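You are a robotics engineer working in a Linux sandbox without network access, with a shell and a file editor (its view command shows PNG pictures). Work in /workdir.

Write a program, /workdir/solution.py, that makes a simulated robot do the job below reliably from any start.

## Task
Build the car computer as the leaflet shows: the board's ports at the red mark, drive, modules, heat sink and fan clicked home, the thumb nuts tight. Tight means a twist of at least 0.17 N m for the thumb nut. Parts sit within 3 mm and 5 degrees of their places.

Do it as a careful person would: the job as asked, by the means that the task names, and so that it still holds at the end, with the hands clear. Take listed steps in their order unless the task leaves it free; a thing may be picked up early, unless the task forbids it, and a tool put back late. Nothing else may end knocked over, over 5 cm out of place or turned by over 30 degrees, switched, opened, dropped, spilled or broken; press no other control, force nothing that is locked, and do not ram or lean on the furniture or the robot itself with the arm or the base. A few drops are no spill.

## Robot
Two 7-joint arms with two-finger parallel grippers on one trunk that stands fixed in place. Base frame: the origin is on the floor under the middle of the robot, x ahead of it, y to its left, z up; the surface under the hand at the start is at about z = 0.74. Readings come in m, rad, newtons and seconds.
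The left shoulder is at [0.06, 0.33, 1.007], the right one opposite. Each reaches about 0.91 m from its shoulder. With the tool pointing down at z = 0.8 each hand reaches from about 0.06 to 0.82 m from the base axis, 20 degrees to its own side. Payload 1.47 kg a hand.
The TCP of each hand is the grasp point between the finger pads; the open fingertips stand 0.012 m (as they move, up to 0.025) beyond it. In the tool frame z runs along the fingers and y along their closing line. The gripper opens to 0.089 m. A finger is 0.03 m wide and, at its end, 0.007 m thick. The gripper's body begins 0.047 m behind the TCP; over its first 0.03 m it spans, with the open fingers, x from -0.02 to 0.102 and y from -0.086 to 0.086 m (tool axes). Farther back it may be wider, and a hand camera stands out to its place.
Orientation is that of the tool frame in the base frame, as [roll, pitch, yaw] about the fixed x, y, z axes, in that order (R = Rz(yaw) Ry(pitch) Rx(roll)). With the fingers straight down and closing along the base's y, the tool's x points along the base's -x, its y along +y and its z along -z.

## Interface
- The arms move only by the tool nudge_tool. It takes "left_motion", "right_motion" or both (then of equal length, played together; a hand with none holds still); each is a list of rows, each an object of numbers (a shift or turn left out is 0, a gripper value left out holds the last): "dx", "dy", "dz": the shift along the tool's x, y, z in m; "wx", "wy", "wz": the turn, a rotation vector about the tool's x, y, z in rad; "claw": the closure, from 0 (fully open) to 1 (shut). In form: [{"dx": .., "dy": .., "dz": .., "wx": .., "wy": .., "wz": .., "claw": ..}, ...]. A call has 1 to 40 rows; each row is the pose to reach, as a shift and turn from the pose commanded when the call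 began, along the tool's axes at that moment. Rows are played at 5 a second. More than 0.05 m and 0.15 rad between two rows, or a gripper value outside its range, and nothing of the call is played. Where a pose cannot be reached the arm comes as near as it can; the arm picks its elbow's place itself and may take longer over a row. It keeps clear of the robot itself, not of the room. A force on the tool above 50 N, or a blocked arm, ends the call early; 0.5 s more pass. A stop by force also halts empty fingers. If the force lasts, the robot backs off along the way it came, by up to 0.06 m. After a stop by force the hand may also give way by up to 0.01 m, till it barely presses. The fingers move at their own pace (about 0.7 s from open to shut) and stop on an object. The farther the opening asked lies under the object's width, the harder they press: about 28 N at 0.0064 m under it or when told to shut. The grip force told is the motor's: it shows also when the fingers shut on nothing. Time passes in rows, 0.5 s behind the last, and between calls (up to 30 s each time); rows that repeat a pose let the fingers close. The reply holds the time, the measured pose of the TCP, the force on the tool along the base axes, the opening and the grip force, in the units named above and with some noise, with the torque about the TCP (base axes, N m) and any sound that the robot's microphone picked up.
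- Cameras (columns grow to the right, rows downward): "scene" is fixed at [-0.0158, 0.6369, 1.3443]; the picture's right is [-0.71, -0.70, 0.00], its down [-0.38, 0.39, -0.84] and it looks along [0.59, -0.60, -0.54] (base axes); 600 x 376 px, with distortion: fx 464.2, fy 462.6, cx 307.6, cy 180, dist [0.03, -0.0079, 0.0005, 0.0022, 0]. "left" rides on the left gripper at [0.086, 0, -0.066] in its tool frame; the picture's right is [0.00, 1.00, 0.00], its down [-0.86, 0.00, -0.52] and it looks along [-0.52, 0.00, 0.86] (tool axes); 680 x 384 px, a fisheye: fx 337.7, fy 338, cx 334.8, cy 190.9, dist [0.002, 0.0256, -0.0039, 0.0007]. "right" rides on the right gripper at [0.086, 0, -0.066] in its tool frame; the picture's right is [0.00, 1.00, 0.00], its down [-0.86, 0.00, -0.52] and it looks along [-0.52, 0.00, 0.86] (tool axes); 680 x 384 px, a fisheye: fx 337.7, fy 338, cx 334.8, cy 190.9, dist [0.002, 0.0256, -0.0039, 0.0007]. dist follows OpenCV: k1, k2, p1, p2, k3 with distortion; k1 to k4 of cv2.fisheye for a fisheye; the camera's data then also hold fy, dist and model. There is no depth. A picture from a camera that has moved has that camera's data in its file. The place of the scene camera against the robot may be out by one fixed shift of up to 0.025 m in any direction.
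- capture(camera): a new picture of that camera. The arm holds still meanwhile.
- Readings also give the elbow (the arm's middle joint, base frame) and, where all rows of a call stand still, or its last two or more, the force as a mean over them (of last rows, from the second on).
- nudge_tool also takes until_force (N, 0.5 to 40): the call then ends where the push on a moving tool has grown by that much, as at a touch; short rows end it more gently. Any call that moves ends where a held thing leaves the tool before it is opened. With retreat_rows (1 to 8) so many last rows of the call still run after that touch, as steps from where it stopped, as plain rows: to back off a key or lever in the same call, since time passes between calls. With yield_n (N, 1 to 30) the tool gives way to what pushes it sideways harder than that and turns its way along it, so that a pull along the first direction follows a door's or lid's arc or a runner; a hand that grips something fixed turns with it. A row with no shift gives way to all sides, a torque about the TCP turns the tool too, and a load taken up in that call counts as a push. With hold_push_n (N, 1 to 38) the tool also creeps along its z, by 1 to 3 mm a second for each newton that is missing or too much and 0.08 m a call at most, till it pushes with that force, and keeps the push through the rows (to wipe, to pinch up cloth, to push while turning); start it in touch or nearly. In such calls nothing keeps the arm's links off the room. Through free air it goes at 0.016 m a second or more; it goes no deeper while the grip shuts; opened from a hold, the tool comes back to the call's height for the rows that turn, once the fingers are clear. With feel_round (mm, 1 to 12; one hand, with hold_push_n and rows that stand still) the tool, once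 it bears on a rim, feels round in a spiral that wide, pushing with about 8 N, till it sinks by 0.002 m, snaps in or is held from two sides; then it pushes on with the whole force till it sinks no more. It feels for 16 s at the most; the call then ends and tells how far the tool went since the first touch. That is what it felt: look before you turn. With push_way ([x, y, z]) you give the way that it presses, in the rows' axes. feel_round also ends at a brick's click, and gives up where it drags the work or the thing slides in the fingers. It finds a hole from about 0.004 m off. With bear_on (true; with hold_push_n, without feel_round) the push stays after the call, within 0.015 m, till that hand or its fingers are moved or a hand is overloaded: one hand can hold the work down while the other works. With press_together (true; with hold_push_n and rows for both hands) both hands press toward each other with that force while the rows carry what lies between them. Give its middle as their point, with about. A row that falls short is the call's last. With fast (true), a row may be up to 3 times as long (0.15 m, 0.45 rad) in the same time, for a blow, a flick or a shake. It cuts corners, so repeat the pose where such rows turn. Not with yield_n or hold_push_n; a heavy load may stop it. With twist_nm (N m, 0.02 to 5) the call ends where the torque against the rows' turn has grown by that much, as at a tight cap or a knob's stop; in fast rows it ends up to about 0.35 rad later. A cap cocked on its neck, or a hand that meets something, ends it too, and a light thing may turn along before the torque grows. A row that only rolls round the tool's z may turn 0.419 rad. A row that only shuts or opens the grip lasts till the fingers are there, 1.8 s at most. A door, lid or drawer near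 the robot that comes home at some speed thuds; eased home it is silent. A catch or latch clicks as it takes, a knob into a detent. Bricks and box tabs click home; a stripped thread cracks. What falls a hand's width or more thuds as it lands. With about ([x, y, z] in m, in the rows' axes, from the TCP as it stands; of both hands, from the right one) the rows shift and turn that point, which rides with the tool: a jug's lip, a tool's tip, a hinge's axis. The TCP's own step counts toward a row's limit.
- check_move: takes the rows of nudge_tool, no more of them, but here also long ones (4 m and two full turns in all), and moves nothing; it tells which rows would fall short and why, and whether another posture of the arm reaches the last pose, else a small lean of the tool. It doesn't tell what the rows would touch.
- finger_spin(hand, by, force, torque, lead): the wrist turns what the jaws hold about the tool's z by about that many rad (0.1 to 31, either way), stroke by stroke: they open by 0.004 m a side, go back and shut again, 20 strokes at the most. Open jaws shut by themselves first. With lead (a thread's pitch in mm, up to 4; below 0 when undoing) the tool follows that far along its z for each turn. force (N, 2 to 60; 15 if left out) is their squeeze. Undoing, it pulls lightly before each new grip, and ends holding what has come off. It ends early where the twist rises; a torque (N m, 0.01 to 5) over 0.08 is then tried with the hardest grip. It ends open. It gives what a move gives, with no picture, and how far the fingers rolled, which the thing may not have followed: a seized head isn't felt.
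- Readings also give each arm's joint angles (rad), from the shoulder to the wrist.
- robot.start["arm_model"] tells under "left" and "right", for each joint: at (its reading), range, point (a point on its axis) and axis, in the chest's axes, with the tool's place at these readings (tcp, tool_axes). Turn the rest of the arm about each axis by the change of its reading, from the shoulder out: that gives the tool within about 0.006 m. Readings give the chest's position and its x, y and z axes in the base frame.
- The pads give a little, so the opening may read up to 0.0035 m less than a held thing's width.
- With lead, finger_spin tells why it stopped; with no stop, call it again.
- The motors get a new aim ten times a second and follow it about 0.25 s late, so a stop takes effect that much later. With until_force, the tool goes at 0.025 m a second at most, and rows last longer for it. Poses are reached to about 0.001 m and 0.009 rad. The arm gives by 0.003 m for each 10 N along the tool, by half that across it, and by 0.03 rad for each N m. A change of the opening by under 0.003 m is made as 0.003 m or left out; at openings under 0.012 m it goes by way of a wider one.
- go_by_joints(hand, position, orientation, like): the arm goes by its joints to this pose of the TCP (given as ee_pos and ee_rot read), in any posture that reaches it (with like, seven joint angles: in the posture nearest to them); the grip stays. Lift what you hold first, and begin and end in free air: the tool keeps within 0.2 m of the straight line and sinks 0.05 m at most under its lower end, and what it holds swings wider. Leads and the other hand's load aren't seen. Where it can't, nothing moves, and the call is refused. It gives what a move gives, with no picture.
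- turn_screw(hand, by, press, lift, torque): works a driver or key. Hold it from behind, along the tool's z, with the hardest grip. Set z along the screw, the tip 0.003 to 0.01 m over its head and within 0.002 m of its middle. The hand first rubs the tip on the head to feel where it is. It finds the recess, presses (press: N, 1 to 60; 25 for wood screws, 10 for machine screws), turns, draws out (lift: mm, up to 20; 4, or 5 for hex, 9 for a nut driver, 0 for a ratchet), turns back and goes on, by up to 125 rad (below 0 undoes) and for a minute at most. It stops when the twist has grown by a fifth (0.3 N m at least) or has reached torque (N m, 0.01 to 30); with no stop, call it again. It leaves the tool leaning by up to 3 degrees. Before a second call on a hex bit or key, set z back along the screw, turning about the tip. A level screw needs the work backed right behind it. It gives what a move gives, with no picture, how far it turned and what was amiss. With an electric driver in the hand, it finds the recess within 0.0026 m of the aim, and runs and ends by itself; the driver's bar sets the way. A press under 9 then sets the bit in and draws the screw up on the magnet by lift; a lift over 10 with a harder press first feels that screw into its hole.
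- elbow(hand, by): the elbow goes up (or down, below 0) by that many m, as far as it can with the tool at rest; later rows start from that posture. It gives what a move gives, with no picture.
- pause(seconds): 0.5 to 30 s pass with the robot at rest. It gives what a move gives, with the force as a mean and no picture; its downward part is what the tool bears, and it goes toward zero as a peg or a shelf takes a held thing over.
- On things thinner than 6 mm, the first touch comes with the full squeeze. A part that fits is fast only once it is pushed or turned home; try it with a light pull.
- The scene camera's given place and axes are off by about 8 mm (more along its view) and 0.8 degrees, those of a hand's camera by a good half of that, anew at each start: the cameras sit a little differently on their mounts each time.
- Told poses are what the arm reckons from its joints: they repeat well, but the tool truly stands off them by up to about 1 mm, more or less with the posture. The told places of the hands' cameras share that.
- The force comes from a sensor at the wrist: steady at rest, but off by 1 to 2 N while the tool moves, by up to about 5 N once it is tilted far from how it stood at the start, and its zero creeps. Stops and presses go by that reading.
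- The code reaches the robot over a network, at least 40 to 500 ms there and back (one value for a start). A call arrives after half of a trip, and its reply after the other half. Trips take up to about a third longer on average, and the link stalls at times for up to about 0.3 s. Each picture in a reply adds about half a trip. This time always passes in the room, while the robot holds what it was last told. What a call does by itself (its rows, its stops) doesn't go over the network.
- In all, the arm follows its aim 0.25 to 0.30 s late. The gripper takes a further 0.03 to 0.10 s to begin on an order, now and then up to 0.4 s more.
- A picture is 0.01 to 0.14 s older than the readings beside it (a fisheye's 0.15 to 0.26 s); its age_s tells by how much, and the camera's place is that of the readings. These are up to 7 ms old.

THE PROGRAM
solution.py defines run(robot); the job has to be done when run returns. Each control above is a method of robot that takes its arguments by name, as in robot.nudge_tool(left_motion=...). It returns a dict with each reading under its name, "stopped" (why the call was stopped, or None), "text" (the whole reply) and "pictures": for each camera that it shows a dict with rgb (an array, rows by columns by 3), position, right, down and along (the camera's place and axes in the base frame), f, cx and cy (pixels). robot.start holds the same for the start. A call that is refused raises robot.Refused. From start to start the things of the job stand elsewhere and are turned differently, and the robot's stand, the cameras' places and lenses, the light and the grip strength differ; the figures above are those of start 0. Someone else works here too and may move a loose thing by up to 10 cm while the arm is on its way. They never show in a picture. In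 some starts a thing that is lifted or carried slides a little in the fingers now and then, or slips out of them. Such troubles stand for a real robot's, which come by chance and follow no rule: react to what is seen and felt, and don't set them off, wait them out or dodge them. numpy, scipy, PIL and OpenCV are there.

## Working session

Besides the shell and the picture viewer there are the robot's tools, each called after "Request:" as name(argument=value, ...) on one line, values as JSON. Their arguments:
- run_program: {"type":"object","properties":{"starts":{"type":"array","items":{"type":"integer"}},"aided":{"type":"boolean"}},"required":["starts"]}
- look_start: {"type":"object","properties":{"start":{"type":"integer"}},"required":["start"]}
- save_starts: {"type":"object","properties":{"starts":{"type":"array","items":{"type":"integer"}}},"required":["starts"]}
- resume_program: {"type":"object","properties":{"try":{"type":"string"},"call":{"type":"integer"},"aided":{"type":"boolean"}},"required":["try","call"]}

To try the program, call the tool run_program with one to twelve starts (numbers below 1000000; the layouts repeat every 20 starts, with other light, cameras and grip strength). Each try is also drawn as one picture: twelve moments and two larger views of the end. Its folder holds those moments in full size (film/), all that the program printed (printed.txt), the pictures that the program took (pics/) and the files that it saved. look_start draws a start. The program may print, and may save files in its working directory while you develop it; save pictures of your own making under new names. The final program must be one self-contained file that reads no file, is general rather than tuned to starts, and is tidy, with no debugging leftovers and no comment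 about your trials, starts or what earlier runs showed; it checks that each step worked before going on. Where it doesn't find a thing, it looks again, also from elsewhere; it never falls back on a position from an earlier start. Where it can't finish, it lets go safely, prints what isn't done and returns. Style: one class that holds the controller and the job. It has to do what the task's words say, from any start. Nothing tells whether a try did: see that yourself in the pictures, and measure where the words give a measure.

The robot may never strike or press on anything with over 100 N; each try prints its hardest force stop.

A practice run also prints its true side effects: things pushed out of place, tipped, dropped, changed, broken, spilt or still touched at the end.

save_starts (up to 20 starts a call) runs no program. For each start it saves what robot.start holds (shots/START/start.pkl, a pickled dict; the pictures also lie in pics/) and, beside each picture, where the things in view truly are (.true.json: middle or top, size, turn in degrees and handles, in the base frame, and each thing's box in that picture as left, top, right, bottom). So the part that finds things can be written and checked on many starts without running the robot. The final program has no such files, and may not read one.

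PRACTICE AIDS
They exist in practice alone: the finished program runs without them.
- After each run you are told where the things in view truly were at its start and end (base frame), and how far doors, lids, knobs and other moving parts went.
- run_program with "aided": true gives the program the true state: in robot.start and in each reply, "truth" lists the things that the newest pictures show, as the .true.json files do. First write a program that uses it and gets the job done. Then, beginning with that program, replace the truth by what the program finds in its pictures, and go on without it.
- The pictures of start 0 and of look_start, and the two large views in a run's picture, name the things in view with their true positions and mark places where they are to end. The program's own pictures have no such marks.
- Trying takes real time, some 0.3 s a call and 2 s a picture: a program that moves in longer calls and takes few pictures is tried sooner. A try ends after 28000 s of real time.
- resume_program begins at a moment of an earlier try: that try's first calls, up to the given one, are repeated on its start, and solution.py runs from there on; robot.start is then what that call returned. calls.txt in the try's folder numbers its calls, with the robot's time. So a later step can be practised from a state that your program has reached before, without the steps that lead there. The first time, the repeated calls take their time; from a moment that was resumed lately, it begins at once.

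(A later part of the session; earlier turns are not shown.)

```bash
cd /workdir; cat src/a_head.py src/b_shapes.py
```

```text
"""Build the small car computer: drive, board, modules, heat sink, fan, spacers, cover and thumb nuts.

Every part is found by fitting its shape to pictures of the hand cameras, which are calibrated first
on the chassis and on the fingers. A part is measured again in the fingers, against the place where it
goes, before it is set in, and each step is checked by feel and by sight.
Poses are 4 x 4 matrices in the base frame, in metres; shapes are written in millimetres.
"""
import functools
import itertools
from types import SimpleNamespace

import cv2
import numpy as np
from scipy.spatial.transform import Rotation

MM = 0.001
HANDS = ("left", "right")
UP = np.array([0.0, 0.0, 1.0])
FULL_OPENING = 0.0888


# ---------------------------------------------------------------- poses

def pose(place=(0, 0, 0), turn=(0, 0, 0)):
    """Pose from a place and a rotation vector or matrix."""
    result = np.eye(4)
    result[:3, :3] = turn if np.ndim(turn) == 2 else cv2.Rodrigues(np.asarray(turn, float))[0]
    result[:3, 3] = place
    return result


def shift(x=0.0, y=0.0, z=0.0):
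    return pose((x, y, z))


def spin(x=0.0, y=0.0, z=0.0):
    return pose(turn=(x, y, z))


def invert(a):
    return pose(-a[:3, :3].T @ a[:3, 3], a[:3, :3].T)


def carry(a, points):
    return np.asarray(points) @ a[:3, :3].T + a[:3, 3]


def twist(a):
    """A pose as six numbers: its shift and its rotation vector."""
    return np.r_[a[:3, 3], Rotation.from_matrix(a[:3, :3]).as_rotvec()]


def unit(v):
    return v / (np.linalg.norm(v, axis=-1, keepdims=True) + 1e-12)


def swing(a, b):
    """The shortest rotation that takes direction a to direction b."""
    axis = np.cross(a, b)
    angle = np.arctan2(np.linalg.norm(axis), np.dot(a, b))
    return pose(turn=angle * (unit(axis) if np.linalg.norm(axis) > 1e-9 else np.array([1.0, 0, 0])))


def heading(a):
    return np.arctan2(a[1, 0], a[0, 0])


def tilt(a):
    return np.arccos(np.clip(a[2, 2], -1, 1))


def fingers_down(yaw=0.0, lean=0.0):
    """Tool orientation; at yaw 0 the camera looks along x, and lean swings the fingertips that way."""
    return spin(z=yaw) @ spin(y=np.pi - lean)


def tip_length(opening):
    """How far the fingertips stand beyond the TCP."""
    return np.sqrt(0.055 ** 2 - (opening / 2 - 0.009) ** 2) - 0.030


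# ---------------------------------------------------------------- arms

def make_arm(model, chest):
    points = np.array(model["point"]) + chest
    axes = unit(np.array(model["axis"]))
    tool = pose(np.array(model["tcp"]) + chest, np.array(model["tool_axes"]).T)
    return SimpleNamespace(rest=np.array(model["at"]), limits=np.array(model["range"]), points=points,
                           axes=axes, tool=tool, shoulder=points[0], side=-np.sign(axes[0, 2]))


def forward(arm, joints):
    """The tool's pose, and a point and the direction of each joint's axis."""
    chain, points, axes = np.eye(4), np.zeros((7, 3)), np.zeros((7, 3))
    for k in range(7):
        points[k], axes[k] = carry(chain, arm.points[k]), chain[:3, :3] @ arm.axes[k]
        turn = cv2.Rodrigues(arm.axes[k] * (joints[k] - arm.rest[k]))[0]
        chain = chain @ pose(arm.points[k] - turn @ arm.points[k], turn)
    return chain @ arm.tool, points, axes


def spare_reach(arm, tool):
    """By how much the arm is short of being stretched at this pose."""
    along = tool[:3, 2]
    wrist = tool[:3, 3] - 0.247 * along - arm.shoulder
    axial = wrist @ along
    return 0.649 - np.hypot(axial, np.linalg.norm(wrist - axial * along) - 0.076)


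def posture(arm, tool):
    """Joint angles for a pose with the elbow up and room to the joints' limits, or None."""
    if spare_reach(arm, tool) < 0.002:
        return None
    wrist = tool[:3, 3] - 0.247 * tool[:3, 2] - arm.shoulder
    bearing = np.arctan2(wrist[1], wrist[0])
    upright = swing(tool[:3, 2], -UP) @ tool @ spin(y=np.pi)
    roll = (arm.side * (heading(upright) - bearing)) % (2 * np.pi) - np.pi
    lean = np.arcsin(tool[:2, 2] @ [np.cos(bearing), np.sin(bearing)])
    joints = np.array([-arm.side * bearing, 0.3, 0.0, 1.8, 0.0, 1.04 - lean, roll])
    ease = np.array([0.0, 0.0, 1.0, 0.0, 0.5, 0.0, 0.0])
    low, high = arm.limits[:, 0] + 0.12, arm.limits[:, 1] - 0.12
    weight = np.array([300, 300, 300, 100, 100, 100])
    for _ in range(40):
        now, points, axes = forward(arm, joints)
        miss = np.r_[tool[:3, 3] - now[:3, 3], twist(tool @ invert(now))[3:]]
        slope = np.r_[np.cross(axes, now[:3, 3] - points).T, axes.T] * weight[:, None]
        excess = np.clip(joints, low, high) - joints
        stiff = 100.0 * (excess != 0)
        step = np.linalg.solve(slope.T @ slope + np.diag(ease + stiff + 0.3),
                               slope.T @ (miss * weight) - ease * joints + stiff * excess)
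        joints = joints + step * min(1.0, 0.4 / (np.abs(step).max() + 1e-9))
        if np.abs(step).max() < 2e-3:
            break
    reached = np.abs(miss[:3]).max() < 0.001 and np.abs(miss[3:]).max() < 0.005
    return joints if reached and np.abs(excess).max() < 0.04 and abs(joints[2]) < 0.9 else None


def raised(arm, tool, height):
    """The pose lifted to at least that height, and drawn in as far as the arm's reach demands."""
    tool = shift(z=max(height - tool[2, 3], 0)) @ tool
    inward = unit((arm.shoulder - tool[:3, 3]) * [1, 1, 0])
    return shift(*(inward * 1.1 * max(0.004 - spare_reach(arm, tool), 0))) @ tool


# ---------------------------------------------------------------- cameras

def to_pixels(view, points):
    """Pixels of points given in the camera's frame (fisheye model)."""
    radius = np.hypot(points[..., 0], points[..., 1]) + 1e-9
    angle = np.minimum(np.arctan2(radius, points[..., 2]), 1.6)
    a2, k = angle * angle, view.dist
    bent = angle * (1 + a2 * (k[0] + a2 * (k[1] + a2 * (k[2] + a2 * k[3]))))
    return points[..., :2] * (bent / radius)[..., None] * view.focal + view.centre


def to_rays(view, pixels):
    """Unit rays in the camera's frame."""
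    flat = (np.asarray(pixels, float) - view.centre) / view.focal
    bent = np.hypot(flat[..., 0], flat[..., 1]) + 1e-9
    angle, k = bent, view.dist
    for _ in range(6):
        a2 = angle * angle
        angle = bent / (1 + a2 * (k[0] + a2 * (k[1] + a2 * (k[2] + a2 * k[3]))))
    return np.concatenate([flat * (np.sin(angle) / bent)[..., None], np.cos(angle)[..., None]], -1)


def camera_of(view):
    return view.tool @ view.eye.mount


def project(view, points):
    return to_pixels(view, carry(invert(camera_of(view)), points))


def on_level(view, pixels, height):
    """Where the rays of these pixels meet a level plane."""
    camera = camera_of(view)
    rays = to_rays(view, pixels) @ camera[:3, :3].T
    return camera[:3, 3] + rays * ((height - camera[2, 3]) / np.minimum(rays[..., 2], -0.05))[..., None]


def sample(image, pixels):
    """Bilinear samples of an image; zero outside it."""
    flat = np.asarray(pixels, np.float32).reshape(-1, 2)
    count = len(flat)
    grid = np.resize(flat, (count // 1024 + 1, 1024, 2)) if count else np.zeros((1, 1, 2), np.float32)
    values = cv2.remap(image, grid, None, cv2.INTER_LINEAR)
    return values.reshape(-1, *image.shape[2:])[:count].reshape(*np.shape(pixels)[:-1], *image.shape[2:])


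# ---------------------------------------------------------------- shapes

def box(colour, x0, x1, y0, y1, z0, z1):
    return [(colour, False, np.array([x0, y0, z0]) * MM, np.array([x1, y1, z1]) * MM)]


def rod(colour, x, y, radius, z0, z1):
    return [(colour, True, np.array([x - radius, y - radius, z0]) * MM, np.array([x + radius, y + radius, z1]) * MM)]


def frame(colour, x0, x1, y0, y1, z0, z1, wall):
    return (box(colour, x0, x1, y0, y0 + wall, z0, z1) + box(colour, x0, x1, y1 - wall, y1, z0, z1)
            + box(colour, x0, x0 + wall, y0, y1, z0, z1) + box(colour, x1 - wall, x1, y0, y1, z0, z1))


def both_ways(solids):
    """The solids together with their copies turned by half a turn."""
    flip = np.array([-1, -1, 1])
    return solids + [(colour, is_round, np.minimum(low * flip, high * flip), np.maximum(low * flip, high * flip))
                     for colour, is_round, low, high in solids]


def make_shape(solids, spacing=2.5):
    """A union of boxes and upright rods, with points along their edges and the two faces that meet there."""
    rows, eye = [], np.eye(3)
    for index, (colour, is_round, low, high) in enumerate(solids):
        middle, half = (low + high) / 2, (high - low) / 2
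        if colour is None:
            continue
        if is_round:
            for angle in np.arange(0, 2 * np.pi, min(0.4, spacing * MM / half[0])):
                out = np.array([np.cos(angle), np.sin(angle), 0.0])
                rows += [(index, *(middle + out * half[0] + s * half[2] * UP), *out, *(s * UP)) for s in (-1, 1)]
            for z in np.arange(low[2] + MM, high[2] - MM, spacing * MM):
                rows += [(index, middle[0], middle[1], z, 0, 0, 0, 0, 0, s) for s in (-1, 1)]
            continue
        for k in range(3):
            count = int((2 * half[k] - 1.5 * MM) / (spacing * MM) + 0.7)
            steps = ((np.arange(count) + 0.5) / max(count, 1) * 2 - 1) * (half[k] - 0.75 * MM)
            for a, b in itertools.product((eye[k - 1], -eye[k - 1]), (eye[k - 2], -eye[k - 2])):
                rows += [(index, *(middle + (a + b) * half + step * eye[k]), *a, *b) for step in steps]
    rows = np.array(rows).reshape(-1, 10)
    colours, is_round, low, high = zip(*solids)
    first, last = np.min(low, axis=0), np.max(high, axis=0)
    return SimpleNamespace(colours=np.array([colour or "" for colour in colours]), round=np.array(is_round),
                           low=np.array(low), high=np.array(high), middle=(first + last) / 2,
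                           half=(last - first) / 2, radius=np.linalg.norm(last - first) / 2,
                           owner=rows[:, 0].astype(int), points=rows[:, 1:4], face_a=rows[:, 4:7], face_b=rows[:, 7:])


def ray_depths(shape, origin, rays):
    """For each ray and solid, the distance at which the ray enters it, or infinity."""
    slow = 1 / np.where(np.abs(rays) < 1e-9, 1e-9, rays)[:, None, :]
    near, far = (shape.low - origin) * slow, (shape.high - origin) * slow
    near, far = np.minimum(near, far), np.maximum(near, far)
    enter = np.maximum(np.maximum(near[..., 0], near[..., 1]), near[..., 2])
    leave = np.minimum(np.minimum(far[..., 0], far[..., 1]), far[..., 2])
    if shape.round.any():
        low, high = shape.low[shape.round], shape.high[shape.round]
        offset = (low + high)[:, :2] / 2 - origin[:2]
        flat = np.sum(rays[:, :2] ** 2, 1, keepdims=True) + 1e-12
        along = rays[:, :2] @ offset.T / flat
        square = along ** 2 - (np.sum(offset ** 2, 1) - ((high - low)[:, 0] / 2) ** 2) / flat
        chord = np.sqrt(np.maximum(square, 0))
        enter[:, shape.round] = np.maximum(enter[:, shape.round], along - chord)
        leave[:, shape.round] = np.minimum(leave[:, shape.round], along + chord)
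    return np.where((enter < leave) & (enter > 0), enter, np.inf)


def clearance(shape, points):
    """Distance of each point from the shape; negative inside."""
    offset = np.abs(points[:, None, :] - (shape.low + shape.high) / 2)
    half = (shape.high - shape.low) / 2
    beyond = offset - half
    radial = np.hypot(offset[..., 0], offset[..., 1]) - half[:, 0]
    beyond[..., 0] = np.where(shape.round, radial, beyond[..., 0])
    beyond[..., 1] = np.where(shape.round, -1.0, beyond[..., 1])
    return (np.linalg.norm(np.maximum(beyond, 0), axis=2) + np.minimum(beyond.max(2), 0)).min(1)


def gap(bodies, obstacles, enough):
    """The least distance between two lists of shapes with their poses, as far as it is less than enough."""
    least = enough
    for (shape, place), (other, at) in itertools.product(bodies, obstacles):
        relative = invert(at) @ place
        if np.linalg.norm(carry(relative, shape.middle) - other.middle) > shape.radius + other.radius + least:
            continue
        for solid, points in ((other, carry(relative, shape.points)), (shape, carry(invert(relative), other.points))):
            points = points[np.all(np.abs(points - solid.middle) < solid.half + max(least, 0), axis=1)]
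            least = clearance(solid, points).min(initial=least)
    return least


def contour(shape, origin):
    """The outline of each solid as seen from a point: edge points, directions, outward normals and solids."""
    points, a, b = shape.points.copy(), shape.face_a.copy(), shape.face_b
    tangents = np.cross(a, b)
    flank = ~a.any(1)
    if flank.any():
        radius = (shape.high - shape.low)[shape.owner[flank], :1] / 2
        toward = (origin - points[flank]) * [1, 1, 0]
        ratio = np.minimum(radius / (np.linalg.norm(toward, axis=1, keepdims=True) + 1e-9), 1)
        a[flank] = unit(toward) * ratio + np.cross(b[flank], unit(toward)) * np.sqrt(1 - ratio ** 2)
        points[flank] += a[flank] * radius
        tangents[flank] = UP
    sight = unit(origin - points)
    keep = np.where(flank, np.abs(sight[:, 2]) < 0.98, (np.sum(a * sight, 1) > 0) != (np.sum(b * sight, 1) > 0))
    keep &= np.abs(np.sum(tangents * sight, 1)) < 0.98
    outward = unit(np.cross(tangents, sight))
    outward *= np.sign(np.sum(outward * np.where(flank[:, None], a, a + b), 1))[:, None]
    return np.flatnonzero(keep), points[keep], tangents[keep], outward[keep]
```

```bash
cd /workdir; cat src/c_parts.py src/c2_hand.py src/d_sight.py
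```

```text
# ---------------------------------------------------------------- the parts, each with its origin under its middle

POSTS = [(x, y) for x in (-56, 56) for y in (-46, 46)]
SOLIDS = dict(
    chassis=box("grey", -90, 90, -75, 75, 6.4, 9.4) + box("red", -35, 35, 62, 71, 10, 13.5)
    + both_ways(box("black", 39.4, 43, -31, 31, 10, 15.7) + box("black", 24, 43, 27.4, 31, 10, 15.7)
                + box("black", 24, 43, -31, -27.4, 10, 15.7))
    + sum((rod("yellow", x, y, 5.6, 10, 29) + rod("metal", x, y, 2.9, 29, 87.7) for x, y in POSTS), []),
    drive=box("grey", -38.6, 38.6, -26.6, 26.6, 0, 9.3) + box("white", -30, 30, -21, 8.6, 9.5, 9.52)
    + box("blue", -30, 30, 8.6, 21, 9.5, 9.52),
    board=box("green", -66, 66, -56, 56, 0.4, 2) + sum((rod("hole", x, y, 3.7, 2, 2.02) for x, y in POSTS), [])
    + sum((box("metal", x - 8.8, x + 8.8, 37, 54.8, 2, 18) for x in (-20, 0, 20)), [])
    + frame("black", -44, 8, -23, 29, 2, 6.7, 2.5) + box("metal", -33, -3, -12, 18, 2, 4)
    + frame("yellow", 31, 41, -37, 37, 2, 8.8, 2.5) + frame("white", -30, 20, -52, -36, 2, 8.8, 2.5),
    power=box("white", -22, 22, -5, 5, 0, 12) + box("yellow", -22, 22, -0.8, 0.8, 12, 33)
    + both_ways(box("grey", -17.5, -6.5, -4.8, -0.8, 17.8, 28.6)),
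    memory=box("green", -0.8, 0.8, -34, 34, 0, 30)
    + sum((box("chip", -2, 2, y - 6, y + 6, 8.3, 25.5) for y in (-24, -8, 8, 24)), []),
    sink=box("metal", -22.8, 22.8, -22.8, 22.8, 0, 15) + frame("black", -23, 23, -23, 23, 15, 18, 2.5),
    fan=box("black", -19.8, 19.8, -19.8, 19.8, 0.5, 11.5) + rod("blue", 0, 0, 7, 11.5, 11.8),
    spacer=rod("red", 0, 0, 7, 0, 42) + rod("hole", 0, 0, 3.6, -0.02, 0) + rod("hole", 0, 0, 3.6, 42, 42.02),
    cover=box("glass", -68, 68, -58, 58, 0.5, 4) + box("metal", -23.8, 23.8, -5.6, 5.6, 4, 21.8)
    + sum((rod("hole", x, y, 3.7, 4, 4.02) for x, y in POSTS), []),
    nut=rod("yellow", 0, 0, 12.5, 6, 15) + rod("yellow", 0, 0, 7, 0, 6)
    + rod("hole", 0, 0, 3.2, -0.02, 0) + rod("hole", 0, 0, 3.2, 15, 15.02),
    left_mat=box("brown", -130, 130, -135, 135, 0, 8) + box("pale", 15, 105, 11, 19, 8, 17)
    + box("pale", 15, 105, 81, 89, 8, 17) + frame("pale", 34.5, 115.5, -83.5, -66.5, 8, 16, 5.5)
    + frame("pale", -13, 9, -108, -52, 8, 14, 4.5),
    right_mat=box("brown", -130, 130, -110, 110, 0, 8) + box("pale", 20, 110, -39, -31, 8, 17)
    + box("pale", 20, 110, 31, 39, 8, 17) + sum((rod("pale", -40, y, 2, 8, 16) for y in (-78, -26, 26, 78)), []),
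    leaflet=box("white", 7, 307, -210, 210, 0, 2) + box(None, 0, 7, -210, 210, 0, 2),
    room=box(None, 0, 1000, 0, 1200, -40, 0) + box(None, -600, 1000, -100, 0, -40, 900),
)
LEAFLET_SLOPE = 1.05
SHAPES = {name: make_shape(solids) for name, solids in SOLIDS.items()}


# ---------------------------------------------------------------- the gripper, in the tool's frame

MOUNT = pose([0.0864, 0, -0.0664], [-0.426, -0.426, 1.5284])
MOUNT_SPREAD = np.array([0.005, 0.005, 0.010, 0.008, 0.008, 0.008])
VIEW_SPREAD = np.array([0.0003, 0.0003, 0.0003, 0.0013, 0.0013, 0.0013])


@functools.lru_cache(maxsize=64)
def finger_shape(opening):
    side, tip = opening / 2 / MM, tip_length(opening) / MM
    return make_shape(both_ways(box("black", -14.6, 15, side + 0.15, side + 7.6, tip - 26, tip - 2.2)
                                + box(None, -17, 17, side - 2, side + 30, tip - 60, tip - 25.9)
                                + box(None, -11, 16, side + 7.6, side + 30, tip - 26, tip - 7)), spacing=1.5)


@functools.lru_cache(maxsize=64)
def gripper_shape(opening):
    """What hides the view of the hand's own camera."""
    side, tip = opening / 2 / MM, tip_length(opening) / MM
    return make_shape(both_ways(box(None, -17, 17, side - 0.3, side + 9, tip - 42, tip + 1)
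                                + box(None, -11, 11, side + 2, side + 16, tip - 50, tip - 4)
                                + box(None, -14, 14, side - 6, side + 46, tip - 90, tip - 38)))


@functools.lru_cache(maxsize=64)
def hull_shape(opening):
    """The room that the gripper and the wrist take up."""
    side, tip = opening / 2 / MM, tip_length(opening) / MM
    finger = box("black", -15, 15, side, side + 7.6, tip - 40, tip)
    for out, behind in ((13, 8), (22, 30), (33, 42), (46, 52)):
        finger += box("black", -10, 10, side + 7, side + out, tip - behind - 36, tip - behind)
    return make_shape(both_ways(finger) + box("black", -22, 27, -54, 54, -75, -47) + box("black", -54, 39, -54, 54, -150, -70)
                      + box("black", 27, 106, -17, 17, -100, -53) + rod("black", 0, 0, 50, -290, -150), spacing=4)


# ---------------------------------------------------------------- fitting shapes to pictures

# How each colour differs from what lies around it, in the logarithms of red, green and blue.
CONTRAST = dict(red=(1, -1, 0), green=(-1, 1, 0), blue=(-1, 0, 1), yellow=(0.3, 0.7, -1), grey=(-1.5, 0, 1.5),
                glass=(-2.5, 0, 2.5), black=(-0.3, -0.2, 0), white=(0.2, 0, 0.3), brown=(0, -1, 0), pale=(0, 1, 0))


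def make_view(picture, tool, eye, opening):
    rgb = picture["rgb"].astype(np.float32)
    return SimpleNamespace(image=cv2.GaussianBlur(rgb, (0, 0), 0.6), tool=tool, eye=eye, opening=opening,
                           focal=np.array([picture["f"], picture["fy"]]), dist=np.array(picture["dist"]),
                           centre=np.array([picture["cx"], picture["cy"]]))


def hidden(blockers, origin, points):
    """Which points lie behind one of the blockers, given as shapes with their poses."""
    result = np.zeros(len(points), bool)
    for shape, place in blockers:
        back = invert(place)
        start = carry(back, origin)
        rays = carry(back, points) - start
        far, rays = np.linalg.norm(rays, axis=1), unit(rays)
        middle, radius = shape.middle - start, shape.radius
        near = np.flatnonzero(middle @ middle - np.maximum(rays @ middle, 0) ** 2 < radius ** 2)
        result[near] |= ray_depths(shape, start, rays[near]).min(1) < far[near] - 1.5 * MM
    return result


def in_picture(view, pixels, border=4):
    return np.all((pixels > border) & (pixels < np.array(view.image.shape[1::-1]) - 1 - border), axis=-1)


def visible_edges(shape, place, view, blockers):
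    """The points of the shape's outline that the view should show, and how their pixels move with them."""
    camera = camera_of(view)
    to_camera = invert(camera) @ place
    origin = invert(to_camera)[:3, 3]
    index, points, tangents, outward = contour(shape, origin)
    owner, far = shape.owner[index], np.linalg.norm(points - origin, axis=1)
    inner = ray_depths(shape, origin, unit(points - outward * 0.05 * MM - origin))
    outer = ray_depths(shape, origin, unit(points + outward * far[:, None] * 0.002 - origin))
    nearest = outer.min(1)
    behind = shape.colours[outer.argmin(1)]
    merged = np.isfinite(nearest) & ((behind == shape.colours[owner]) | (behind == ""))
    pixels = to_pixels(view, carry(to_camera, points))
    keep = (inner.min(1) > inner[np.arange(len(owner)), owner] - 0.1 * MM) & np.isfinite(inner.min(1))
    keep &= ~merged & (nearest > far - 4 * MM) & in_picture(view, pixels)
    keep[keep] = ~hidden(blockers, camera[:3, 3], carry(place, points[keep]))
    points, pixels = points[keep], pixels[keep]
    slopes = (to_pixels(view, carry(to_camera, points[:, None] + 1e-5 * np.eye(3))) - pixels[:, None]) / 1e-5
    along = unit(np.einsum("nk,nkj->nj", tangents[keep], slopes))
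    across = along[:, ::-1] * [1, -1]
    across *= np.sign(np.einsum("nk,nkj,nj->n", outward[keep], slopes, across))[:, None]
    return SimpleNamespace(owner=owner[keep], points=points, pixels=pixels, along=along, across=across,
                           slope=np.einsum("nkj,nj->nk", slopes, across), to_camera=to_camera)


def match_edges(shape, edges, view, reach):
    """For each outline point, how many pixels outward the best edge of the picture lies, and how clear it is."""
    steps = np.arange(-reach - 2, reach + 2.01, 0.5)
    grid = (edges.pixels[:, None, None] + edges.across[:, None, None] * steps[:, None, None]
            + edges.along[:, None, None] * np.array([-1.2, 0, 1.2])[:, None])
    profile = sample(view.image, grid).mean(2)
    steep = np.linalg.norm(profile[:, 2:] - profile[:, :-2], axis=2)
    wanted = np.array([CONTRAST.get(colour, (0, 0, 0)) for colour in shape.colours])[edges.owner]
    fall = np.einsum("nsc,nc->ns", np.log((profile[:, :-6] + 8) / (profile[:, 6:] + 8)), wanted)
    right_way = np.where(wanted.any(1)[:, None], np.clip(fall / 0.15, 0, 1), 0.6)
    before, here, after = steep[:, 1:-3], steep[:, 2:-2], steep[:, 3:-1]
    clear = (here >= before) * (here > after) * right_way * np.clip((here - 2) / (here + 4), 0, 1)
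    best = np.argmax(clear * np.exp(-0.5 * (steps[3:-3] / (0.6 * reach)) ** 2), axis=1)
    pick = np.arange(len(best)), best
    bend = np.minimum(before[pick] - 2 * here[pick] + after[pick], -1e-6)
    return steps[3:-3][best] + np.clip(0.25 * (before[pick] - after[pick]) / bend, -0.3, 0.3), clear[pick]


def leverage(edges, to_frame):
    """How the edge points move in the picture when the shape shifts and turns in a given frame."""
    slope = edges.slope @ to_frame[:3, :3].T
    return np.c_[slope, np.cross(carry(to_frame, edges.points), slope)]


def fit(shape, place, views, spread, reaches=(6, 4, 3, 2, 2), blockers=(), expected=None, calibrate=False):
    """Move a shape till its outline lies on the edges of the pictures.

    spread says how far it may be from the expected pose, along and about its own axes. Each view may be
    a little off its told pose. With calibrate the camera's mount is fitted too, with the fingers' help.
    """
    expected = place if expected is None else expected
    eye, count = views[0].eye, len(views)
    spreads = np.r_[spread, MOUNT_SPREAD if calibrate else np.full(6, 1e-8), np.tile(VIEW_SPREAD, count)]
    if count == 1:
        spreads[12:] = 1e-8
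    errors = np.zeros((count, 6))
    for reach in reaches:
        slopes, gaps, clarity = [np.zeros((0, len(spreads)))], [[]], [[]]
        for k, view in enumerate(views):
            error = view.tool @ pose(errors[k, :3], errors[k, 3:]) @ invert(view.tool)
            terms = [(shape, error @ place, [(gripper_shape(view.opening), view.tool), *blockers])]
            for body, at, others in terms + calibrate * [(finger_shape(view.opening), view.tool, [])]:
                edges = visible_edges(body, at, view, others)
                gap, clear = match_edges(body, edges, view, reach)
                slope = np.zeros((len(gap), len(spreads)))
                slope[:, 6:12] = -leverage(edges, edges.to_camera)
                if body is shape:
                    slope[:, :6] = leverage(edges, np.eye(4))
                    slope[:, 12 + 6 * k:18 + 6 * k] = leverage(edges, invert(view.tool) @ at)
                slopes, gaps, clarity = slopes + [slope], gaps + [gap], clarity + [clear]
        slope, gap, clear = np.vstack(slopes) * spreads, np.concatenate(gaps), np.concatenate(clarity)
        pull = np.r_[twist(invert(place) @ expected), calibrate * twist(invert(eye.mount) @ MOUNT), -errors.ravel()]
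        step = np.zeros(len(spreads))
        for width in (0.6 * reach, 0.4 * reach, 0.3 * reach, 0.25 * reach):
            weight = 2 * clear / (1 + ((slope @ step - gap) / width) ** 2)
            firmness = slope.T @ (slope * weight[:, None]) + np.eye(len(spreads))
            step = np.linalg.solve(firmness, slope.T @ (weight * gap) + pull / spreads)
        agree = (np.abs(slope @ step - gap) < 1.0) * np.clip(clear / 0.4, 0, 1)
        step *= spreads
        place, errors = place @ pose(step[:3], step[3:6]), errors + step[12:].reshape(count, 6)
        if calibrate:
            eye.mount = eye.mount @ pose(step[6:9], step[9:12])
    doubt = (np.sqrt(np.diag(np.linalg.inv(firmness))) * spreads)[:6]
    return SimpleNamespace(pose=place, match=agree.sum() / (len(agree) + 5), count=len(agree), doubt=doubt)
```

```bash
cd /workdir; cat src/e_find.py src/f1_move.py
```

```text
# ---------------------------------------------------------------- finding things by their colours

# A colour is a set of bounds: weights on lightness, redness and blueness against the table's wood, and the least sum.
COOL, WARM, PALE, DEEP, LIGHT, DARK = (0, -1, 1), (0, 1, -1), (0, 1, 1), (0, -1, -1), (0.5, 0, 0), (-0.5, 0, 0)
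COLOURS = dict(
    red=[((0, 1, 0.5), 0.33)], green=[(DEEP, 0.18), (COOL, 0.1)], yellow=[(DEEP, 0.2), (WARM, 0.3)],
    blue=[(COOL, 0.75), ((0, 0, 1), 0.42)], grey=[(COOL, 0.28), (WARM, -0.75), (PALE, -0.12)],
    glass=[(COOL, 0.12), (WARM, -0.42), (PALE, -0.12), (DARK, 0.0), (LIGHT, -0.45)],
    white=[(COOL, 0.15), (WARM, -0.6), (PALE, -0.12), (LIGHT, -0.25)], black=[(DARK, 0.35), (COOL, 0.05)],
    metal=[(COOL, 0.12), (WARM, -0.7), (PALE, -0.15)], chip=[(DARK, 0.42)],
    brown=[(WARM, -0.15), (COOL, -0.4), (DARK, 0.1), ((0, 2, 2), 0.06)],
    bare=[(WARM, -0.15), ((0, -2, -2), -0.06), (LIGHT, -0.35)],
    wood=[(WARM, -0.15), (COOL, -0.5), (PALE, -0.17), (DEEP, -0.27)])
KEY_COLOUR = dict(chassis="grey", drive="blue", board="green", power="yellow", memory="green", sink="black",
                  fan="blue", spacer="red", cover="glass", nut="yellow")
ON_SIDE = [spin(x=np.pi / 2), spin(x=-np.pi / 2)]
RESTS = dict(power=ON_SIDE, memory=[spin(y=np.pi / 2)], spacer=ON_SIDE[:1], nut=[ON_SIDE[0], spin(x=0.8), spin(x=np.pi)],
             fan=ON_SIDE[:1], sink=ON_SIDE[:1] + [spin(y=np.pi / 2)])
ROUND = ("spacer", "nut")
TABLE = 0.74
CELL = 0.004


def tones(view):
    logs = np.log(cv2.GaussianBlur(view.image, (0, 0), 0.8) + 8)
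    return np.dstack([logs[..., 1], logs[..., 0] - logs[..., 1], logs[..., 2] - logs[..., 1]])


def learn_wood(view):
    """Note how the bare table looks to this camera."""
    tone = tones(view)[::4, ::4].reshape(-1, 3)
    tone = tone[(np.abs(tone[:, 1] - 0.23) < 0.12) & (np.abs(tone[:, 2] + 0.35) < 0.15)]
    if len(tone) > 2000 or not view.eye.wood:
        view.eye.wood.append(np.median(tone[tone[:, 0] >= np.percentile(tone[:, 0], 60)], axis=0))


def colour_maps(view, colours, blockers):
    """How well each pixel shows each colour; a last layer tells where the view is free."""
    tone = tones(view) - np.median(view.eye.wood, axis=0).astype(np.float32)
    layers = [np.min([np.clip((tone @ np.float32(w) - least) / 0.16 + 0.5, 0, 1) for w, least in COLOURS[c]], axis=0)
              for c in colours]
    rows, columns = tone.shape[:2]
    pixels = np.stack(np.meshgrid(np.arange(2, columns, 4), np.arange(2, rows, 4)), -1)
    camera = camera_of(view)
    rays = to_rays(view, pixels.reshape(-1, 2)) @ camera[:3, :3].T
    covered = hidden([(gripper_shape(view.opening), view.tool), *blockers], camera[:3, 3], camera[:3, 3] + 2 * rays)
    free = cv2.resize(cv2.erode((~covered).reshape(pixels.shape[:2]).astype(np.float32), None), (columns, rows))
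    free[[0, -1]] = free[:, [0, -1]] = 0
    return np.dstack([layer * free for layer in layers] + [free])


@functools.lru_cache(maxsize=None)
def probes(kind):
    """Points on a thing's faces with their normals, colours and weights."""
    shape, random, found = SHAPES[kind], np.random.default_rng(1), {}
    for colour, is_round, low, high in zip(shape.colours, shape.round, shape.low, shape.high):
        half = (high - low) / 2
        areas = np.prod(half) / half
        axis = random.choice(3, 300, p=areas / areas.sum())
        normals = np.eye(3)[axis] * random.choice([-1, 1], (300, 1))
        points = np.where(normals != 0, normals, random.uniform(-0.92, 0.92, (300, 3)))
        if is_round:
            normals[axis < 2] = points[axis < 2] = unit(points[axis < 2] * [1, 1, 0])
            points[axis < 2, 2] = random.uniform(-0.92, 0.92, np.sum(axis < 2))
        keep = np.hypot(*points.T[:2]) < (1.01 if is_round else 2)
        points = (low + high) / 2 + points * half
        keep &= clearance(shape, points + 0.6 * MM * normals) > 0.59 * MM
        keep &= (normals[:, 2] > -0.5) | (kind in RESTS)
        if colour in COLOURS:
            found.setdefault(colour, []).extend(np.c_[points, normals][keep])
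    share = {colour: 60 if colour == KEY_COLOUR[kind] else 24 for colour in found}
    rows = np.vstack([random.permutation(found[colour])[:share[colour]] for colour in found])
    layer = np.concatenate([[k] * min(share[colour], len(found[colour])) for k, colour in enumerate(found)])
    return SimpleNamespace(points=rows[:, :3], normals=rows[:, 3:], layer=layer, colours=[*found, "wood"])


def lowest(shape, places):
    """Height of the shape's lowest point in each pose."""
    slope, half = places[..., 2, None, :3], (shape.high - shape.low) / 2
    flat = np.where(shape.round, np.hypot(slope[..., 0], slope[..., 1]) * half[:, 0],
                    np.sum(np.abs(slope[..., :2]) * half[:, :2], -1))
    depth = np.sum(slope * (shape.low + half), -1) - flat - np.abs(slope[..., 2]) * half[:, 2]
    return places[..., 2, 3] + depth.min(-1)


def colour_score(kind, places, views, maps, detail=1.0):
    """For each pose, how well the pictures show the thing's colours there, and its ground around it."""
    shape, probe = SHAPES[kind], probes(kind)
    turns, origins = places[:, :3, :3].transpose(0, 2, 1), places[:, None, :3, 3]
    angles = (np.arange(24) + 0.5) * np.pi / 12
    ring = np.c_[np.cos(angles), np.sin(angles), 0 * angles]
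    if kind in RESTS:
        ring = shape.middle[None] @ turns + origins + ring * (shape.radius + 6 * MM)
        ring[..., 2] = lowest(shape, places)[:, None]
    else:
        half = shape.half + 10 * MM
        ring = (shape.middle * [1, 1, 0] + half * ring / np.abs(ring).max(1, keepdims=True)) @ turns + origins
    points = np.concatenate([probe.points @ turns + origins, ring], 1).astype(np.float32)
    normals = np.concatenate([probe.normals @ turns, np.broadcast_to(UP, ring.shape)], 1)
    layer = np.r_[probe.layer, [len(probe.colours) - 1] * 24]
    shown = seen = 0
    for view, layers in zip(views, maps):
        facing = np.clip(3 * np.sum(normals * unit(camera_of(view)[:3, 3] - points), -1), 0, 1)
        column, row = np.clip(np.rint(project(view, points)), 0, np.array(layers.shape[1::-1]) - 1).astype(int).T
        shown, seen = shown + facing * layers[row.T, column.T, layer], seen + facing * layers[row.T, column.T, -1]
    groups = np.eye(len(probe.colours))[layer]
    share = shown @ groups / (seen @ groups + 0.15 * groups.sum(0))
    key = probe.colours.index(KEY_COLOUR[kind])
    weights = np.full(len(probe.colours), detail)
    weights[[key, -1]] = 2, 1.5
    return (np.exp(np.log(share + 0.15) @ weights / weights.sum()) - 0.15) * np.minimum(1, 4 * share[:, key])


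def jiggle(places, pivot, scale, random):
    """Copies of the poses, shifted and turned at random about a point of the thing."""
    steps = random.normal(size=(len(places), 6)) * scale
    moved = places.copy()
    moved[:, :3, :3] = Rotation.from_rotvec(steps[:, 3:]).as_matrix() @ places[:, :3, :3]
    moved[:, :3, 3] += steps[:, :3] + (places - moved)[:, :3, :3] @ pivot
    return moved


def propose(kind, views, maps, region):
    """Likely poses of a thing, the best first, with its middle and its foot between the region's two corners."""
    shape, probe, random = SHAPES[kind], probes(kind), np.random.default_rng(len(views))
    key, pivot, size = probe.colours.index(KEY_COLOUR[kind]), shape.middle, 2 * shape.radius
    rests, (low, high), loose = np.array([np.eye(4)] * 2 + RESTS.get(kind, [])), region, kind != "chassis"

    def score(places, detail):
        spots = np.c_[(places[:, :3, :3] @ pivot + places[:, :3, 3])[:, :2], lowest(shape, places)]
        outside = np.abs(np.clip(spots, low - 0.002, high + 0.002) - spots).sum(1)
        return colour_score(kind, places, views, maps, detail) - 20 * outside

    seeds = []
    for view, layers in zip(views, maps):
        pixels = np.argwhere(layers[..., key] > 0.6)[:, ::-1]
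        spots = on_level(view, pixels, (low[2] + high[2]) / 2)[:, :2]
        border = size / 2 + high[2] - low[2]
        keep = np.all((spots > low[:2] - border) & (spots < high[:2] + border), 1)
        if keep.sum() > 3:
            _, cell, crowd = np.unique(spots[keep] // size @ [1, 1000], return_inverse=True, return_counts=True)
            odds, count = 1 / np.maximum(crowd[cell], 20), 6000 // len(views)
            places = jiggle(rests[random.integers(len(rests), size=count)], pivot, [0, 0, 0, 0, 0, 100], random)
            places[:, 2, 3] += random.uniform(low[2], high[2], count) - lowest(shape, places)
            anchors = np.einsum("nij,nj->ni", places[:, :3, :3], random.choice(probe.points[probe.layer == key], count))
            chosen = random.choice(pixels[keep], count, p=odds / odds.sum())
            places[:, :3, 3] = on_level(view, chosen, places[:, 2, 3] + anchors[:, 2]) - anchors
            seeds.append(places)
    if not seeds:
        return []
    places = np.concatenate(seeds)
    scores = score(places, 0.3)
    scale = np.array([0.1 * size, 0.1 * size, 0.004 * loose, 0.12 * loose, 0.12 * loose, 0.25])
    for shrink, count in zip((1, 0.7, 0.5, 0.4, 0.3, 0.2, 0.15, 0.1), (24, 24, 16, 16, 12, 12, 12, 12)):
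        best = places[distinct(places, scores, pivot, 0.3 * size, count)]
        brood = jiggle(np.repeat(best, 50, axis=0), pivot, scale * shrink, random)
        places = np.concatenate([brood] + [best @ spin(z=k * np.pi / 2) for k in range(4)])
        scores = score(places, 1.3 - shrink)
    best = distinct(places, scores, pivot, 0.3 * size, 8)
    return [places[k] for k in best if scores[k] > max(0.15, 0.6 * scores.max())]


def distinct(places, scores, pivot, apart, count):
    """Indices of the best poses; of those near one another only a few, and only if they are turned differently."""
    middles, scores, chosen = places[:, :3, :3] @ pivot + places[:, :3, 3], scores.copy(), []
    for _ in range(count):
        k = int(np.argmax(scores))
        close = np.linalg.norm(middles - middles[k], axis=1) < apart
        alike = np.sum(places[:, :3, :3] * places[k, :3, :3], (1, 2)) > 2.5
        scores[close] -= 0.12
        scores[close & alike] = -np.inf
        chosen.append(k)
    return chosen


def at_rest(kind, place, rests):
    """The poses near this one in which a thing lies on the table, a mat or its rails in one of the given ways."""
    ups, up = [rest[2, :3] for rest in rests], place[2, :3]
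    if kind in ROUND:
        ups = [np.r_[unit(up[:2] + 1e-6) * np.hypot(*other[:2]), other[2]] for other in ups]
    middle = carry(place, SHAPES[kind].middle)
    place = shift(*middle) @ swing(place[:3, :3] @ max(ups, key=up.dot), UP) @ shift(*-middle) @ place
    foot = lowest(SHAPES[kind], place) - TABLE
    return [shift(z=height - foot) @ place for height in (0, 0.008, 0.017) if abs(height - foot) < 0.007]


def fit_level(kind, place, views, blockers, reaches):
    """Fit a thing that can only slide and turn on the level."""
    axes = place[2, :3] ** 2
    spread = np.r_[0.0006 * axes + 0.01 * (1 - axes), 0.2 * axes + 0.004 * (1 - axes)]
    return fit(SHAPES[kind], place, views, spread, reaches, blockers)


def measure(kind, place, views, blockers, reaches=(6, 4, 3, 2, 2)):
    """Fit a loose thing; it is taken to be at rest on a level, unless the pictures say otherwise."""
    free = fit(SHAPES[kind], place, views, [0.01, 0.01, 0.01, 0.2, 0.2, 0.2], reaches, blockers)
    starts = at_rest(kind, free.pose, [np.eye(4), *RESTS.get(kind, [])])
    if tilt(free.pose) > 0.1:
        starts += at_rest(kind, place, [np.eye(4)])
    free.match *= 0.93
    return max([free] + [fit_level(kind, start, views, blockers, reaches) for start in starts], key=lambda r: r.match)


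def detect(kind, views, region, others, ground, hints=()):
    """The ways in which the views may show a thing of this kind among the others, the best first."""
    maps = [colour_maps(view, probes(kind).colours, others) for view in views]
    results = []
    for place in [*hints, *propose(kind, views, maps, region)]:
        result = measure(kind, place, views, others + ground, (8, 6, 4, 3, 2, 2))
        result.score = result.match * np.sqrt(max(colour_score(kind, result.pose[None], views, maps)[0], 0))
        results.append(result)
    return sorted(results, key=lambda result: -result.score)


def from_above(views, colours, points):
    """How well the views show each of the colours at a grid of points; zero where none of them sees it."""
    seen = sum(sample(colour_maps(view, colours, []), project(view, points)) for view in views)
    return np.moveaxis(seen[..., :-1] / (seen[..., -1:] + 0.1), -1, 0)


def level_grid(middle, reach, height):
    steps = np.arange(-reach, reach + CELL / 2, CELL)
    return np.dstack(np.broadcast_arrays(middle[0] + steps[:, None], middle[1] + steps, height))


def find_patch(views, colour, size, middle):
    """The pose of a rectangle of this colour and size on the bare table, near the middle and facing the robot."""
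    points = level_grid(middle, 0.4, TABLE + 0.007)
    inside, outside = from_above(views, [colour, "bare"], points)
    cells = np.rint(np.array(size[::-1]) / CELL / 2).astype(int) * 2 + 1
    found, count = [], len(points)
    for yaw in np.arange(-24, 25, 1.5):
        turn = cv2.getRotationMatrix2D((count // 2, count // 2), -yaw, 1)
        turned = cv2.warpAffine(inside - outside, turn, (count, count))
        small, large = (cv2.boxFilter(turned, -1, (cells + more).tolist(), normalize=False) for more in (0, 12))
        near = (2 * small - large)[count // 4:-count // 4, count // 4:-count // 4]
        row, column = np.array(np.unravel_index(near.argmax(), near.shape)) + count // 4 - count // 2
        found.append((near.max(), shift(*middle[:2], TABLE) @ spin(z=np.radians(yaw)) @ shift(row * CELL, column * CELL)))
    return max(found, key=lambda entry: entry[0])[1]


def find_corner(views, middle):
    """The table's near right corner, where its bare wood ends at the floor and at the wall."""
    points = level_grid(middle, 0.7, TABLE)
    bare, = from_above(views, ["bare"], points)
    corner = []
    for axis, first, last, breadth in ((0, -0.4, -0.12, 0.35), (1, -0.68, -0.42, 0.15)):
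        along, across = np.moveaxis(points[..., axis] - middle[axis], axis, 0)[:, 0], np.abs(points[..., 1 - axis] - middle[1 - axis])
        profile = np.mean(bare, axis=1 - axis, where=across < breadth)
        rise = np.convolve(profile, [1] * 4 + [0] + [-1] * 4, "same") * (along > first) * (along < last)
        corner.append(middle[axis] + along[rise.argmax()])
    return corner


# ---------------------------------------------------------------- the robot and its job

ROW_KEYS = ("dx", "dy", "dz", "wx", "wy", "wz")
PARKING = dict(left=shift(0.30, 0.47, 1.03) @ fingers_down(1.6), right=shift(0.30, -0.33, 1.03) @ fingers_down(-1.6))


class Builder:
    """Drives the two arms, keeps track of where everything is, and builds the computer.

    A step that fails raises RuntimeError; the part is then looked for again and the step is repeated.
    """

    def __init__(self, robot):
        self.robot, self.state = robot, robot.start
        chest = np.array(robot.start["chest position"])
        self.arms = {hand: make_arm(robot.start["arm_model"][hand], chest) for hand in HANDS}
        self.eyes = {hand: SimpleNamespace(mount=MOUNT, wood=[]) for hand in HANDS}
        self.things, self.table = [], 0.74
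        self.room = self.add("room", shift(0.2, -0.5, self.table))

    # ------------------------------------------------------------ where things are

    def add(self, kind, place):
        """Note a thing. Its holder is None, a hand or the thing that it is built onto; at is its pose on that."""
        thing = SimpleNamespace(kind=kind, number=object(), shape=SHAPES[kind], holder=None, at=place)
        self.things.append(thing)
        return thing

    def place_of(self, thing):
        if thing is None:
            return np.eye(4)
        return self.tool(thing) if thing in HANDS else self.place_of(thing.holder) @ thing.at

    def put(self, thing, place, holder):
        thing.holder, thing.at = holder, invert(self.place_of(holder)) @ place

    def obstacles(self, *apart):
        return [(thing.shape, self.place_of(thing)) for thing in self.things
                if thing.holder not in HANDS and thing not in apart]

    def held(self, hand):
        return next((thing for thing in self.things if thing.holder == hand), None)

    # ------------------------------------------------------------ moving

    def call(self, control, **arguments):
        """Use one of the robot's controls, and tell why it stopped, if it did."""
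        self.state = getattr(self.robot, control)(**arguments)
        return self.state["stopped"]

    def tool(self, hand):
        return pose(self.state[hand + "_ee_pos"], Rotation.from_euler("xyz", self.state[hand + "_ee_rot"]).as_matrix())

    def opening(self, hand):
        return self.state[hand + "_gripper_width"]

    def play(self, hand, rows, **options):
        return self.call("nudge_tool", **{hand + "_motion": rows}, **options)

    def move(self, hand, goal, step=0.03, **options):
        """Move along a straight line, in rows of about that length."""
        way = twist(invert(self.tool(hand)) @ goal)
        count = int(np.clip(np.ceil(max(np.linalg.norm(way[:3]) / step, np.linalg.norm(way[3:]) / 0.12)), 1, 40))
        rows = [dict(zip(ROW_KEYS, (way * (k + 1) / count).tolist())) for k in range(count)]
        return self.play(hand, rows, **options)

    def jaws(self, hand, opening):
        self.play(hand, [dict(claw=float(np.clip(1 - opening / FULL_OPENING, 0, 1)))])

    def is_clear(self, hand, joints, margin, obstacles):
        """Whether gripper, load and arm keep their distance in this posture."""
        tool, points, _ = forward(self.arms[hand], joints)
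        now = forward(self.arms[hand], self.state[hand + "_joint angles"])[1]
        wall = min(self.room.at[1, 3] + 0.07, now[:, 1].min() - 0.01)
        load = self.held(hand)
        bodies = [(hull_shape(round(self.opening(hand), 3)), tool)] + ([(load.shape, tool @ load.at)] if load else [])
        return points[:, 1].min() > wall and gap(bodies, obstacles, margin) >= margin

    def travel(self, hand, goal):
        """Go to a pose in free air: up, across by the joints, and down, no higher than the things in between demand."""
        arm, start, obstacles = self.arms[hand], self.tool(hand), self.obstacles()
        for height in self.table + np.array([0, 0.10, 0.13, 0.16, 0.20, 0.25, 0.32]):
            up, over = raised(arm, start, height), raised(arm, goal, height)
            rises = up[2, 3] > start[2, 3] + 0.002
            first = posture(arm, up) if rises else np.array(self.state[hand + "_joint angles"])
            last = posture(arm, over)
            if first is None or last is None:
                continue
            count = 4 + int(np.abs(last - first) @ [30, 30, 20, 20, 10, 10, 4])
            if all(self.is_clear(hand, joints, 0.014, obstacles) for joints in np.linspace(first, last, count)):
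                break
        else:
            raise RuntimeError("there is no free way for the arm")
        stopped = rises and self.move(hand, up)
        stopped = stopped or self.call("go_by_joints", hand=hand, position=over[:3, 3].tolist(), like=last.tolist(),
                                       orientation=Rotation.from_matrix(over[:3, :3]).as_euler("xyz").tolist())
        stopped = stopped or over[2, 3] > goal[2, 3] + 0.002 and self.move(hand, goal)
        if stopped:
            raise RuntimeError(stopped)

    def use(self, hand):
        """Get the other arm out of this one's way."""
        other = HANDS[hand == "left"]
        if np.linalg.norm((self.tool(other) - PARKING[other])[:3, 3]) > 0.03:
            self.travel(other, PARKING[other])

    # ------------------------------------------------------------ looking

    def shoot(self, hand):
        self.play(hand, [{}])
        picture = self.robot.capture(camera=hand)["pictures"][hand]
        return make_view(picture, self.tool(hand), self.eyes[hand], self.opening(hand))

    def look(self, hand, point, distance, yaw, lean=0.0):
        """Aim the hand's camera at a point, as nearly as asked as the arm and the room allow, and take a picture."""
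        obstacles = self.obstacles()
        for farther, more_yaw, more_lean in itertools.product(
                (0, 0.04, 0.1, 0.2), (0, 0.4, -0.4, 0.9, -0.9, np.pi), (0, 0.25, -0.25, 0.5, -0.5)):
            turn = fingers_down(yaw + more_yaw, lean + more_lean)
            tool = shift(*(point - carry(turn @ MOUNT, [0, 0, distance + farther]))) @ turn
            joints = posture(self.arms[hand], tool)
            if joints is not None and self.is_clear(hand, joints, 0.02, obstacles):
                self.travel(hand, tool)
                return self.shoot(hand)
        raise RuntimeError("the camera can't be brought to a place")
```

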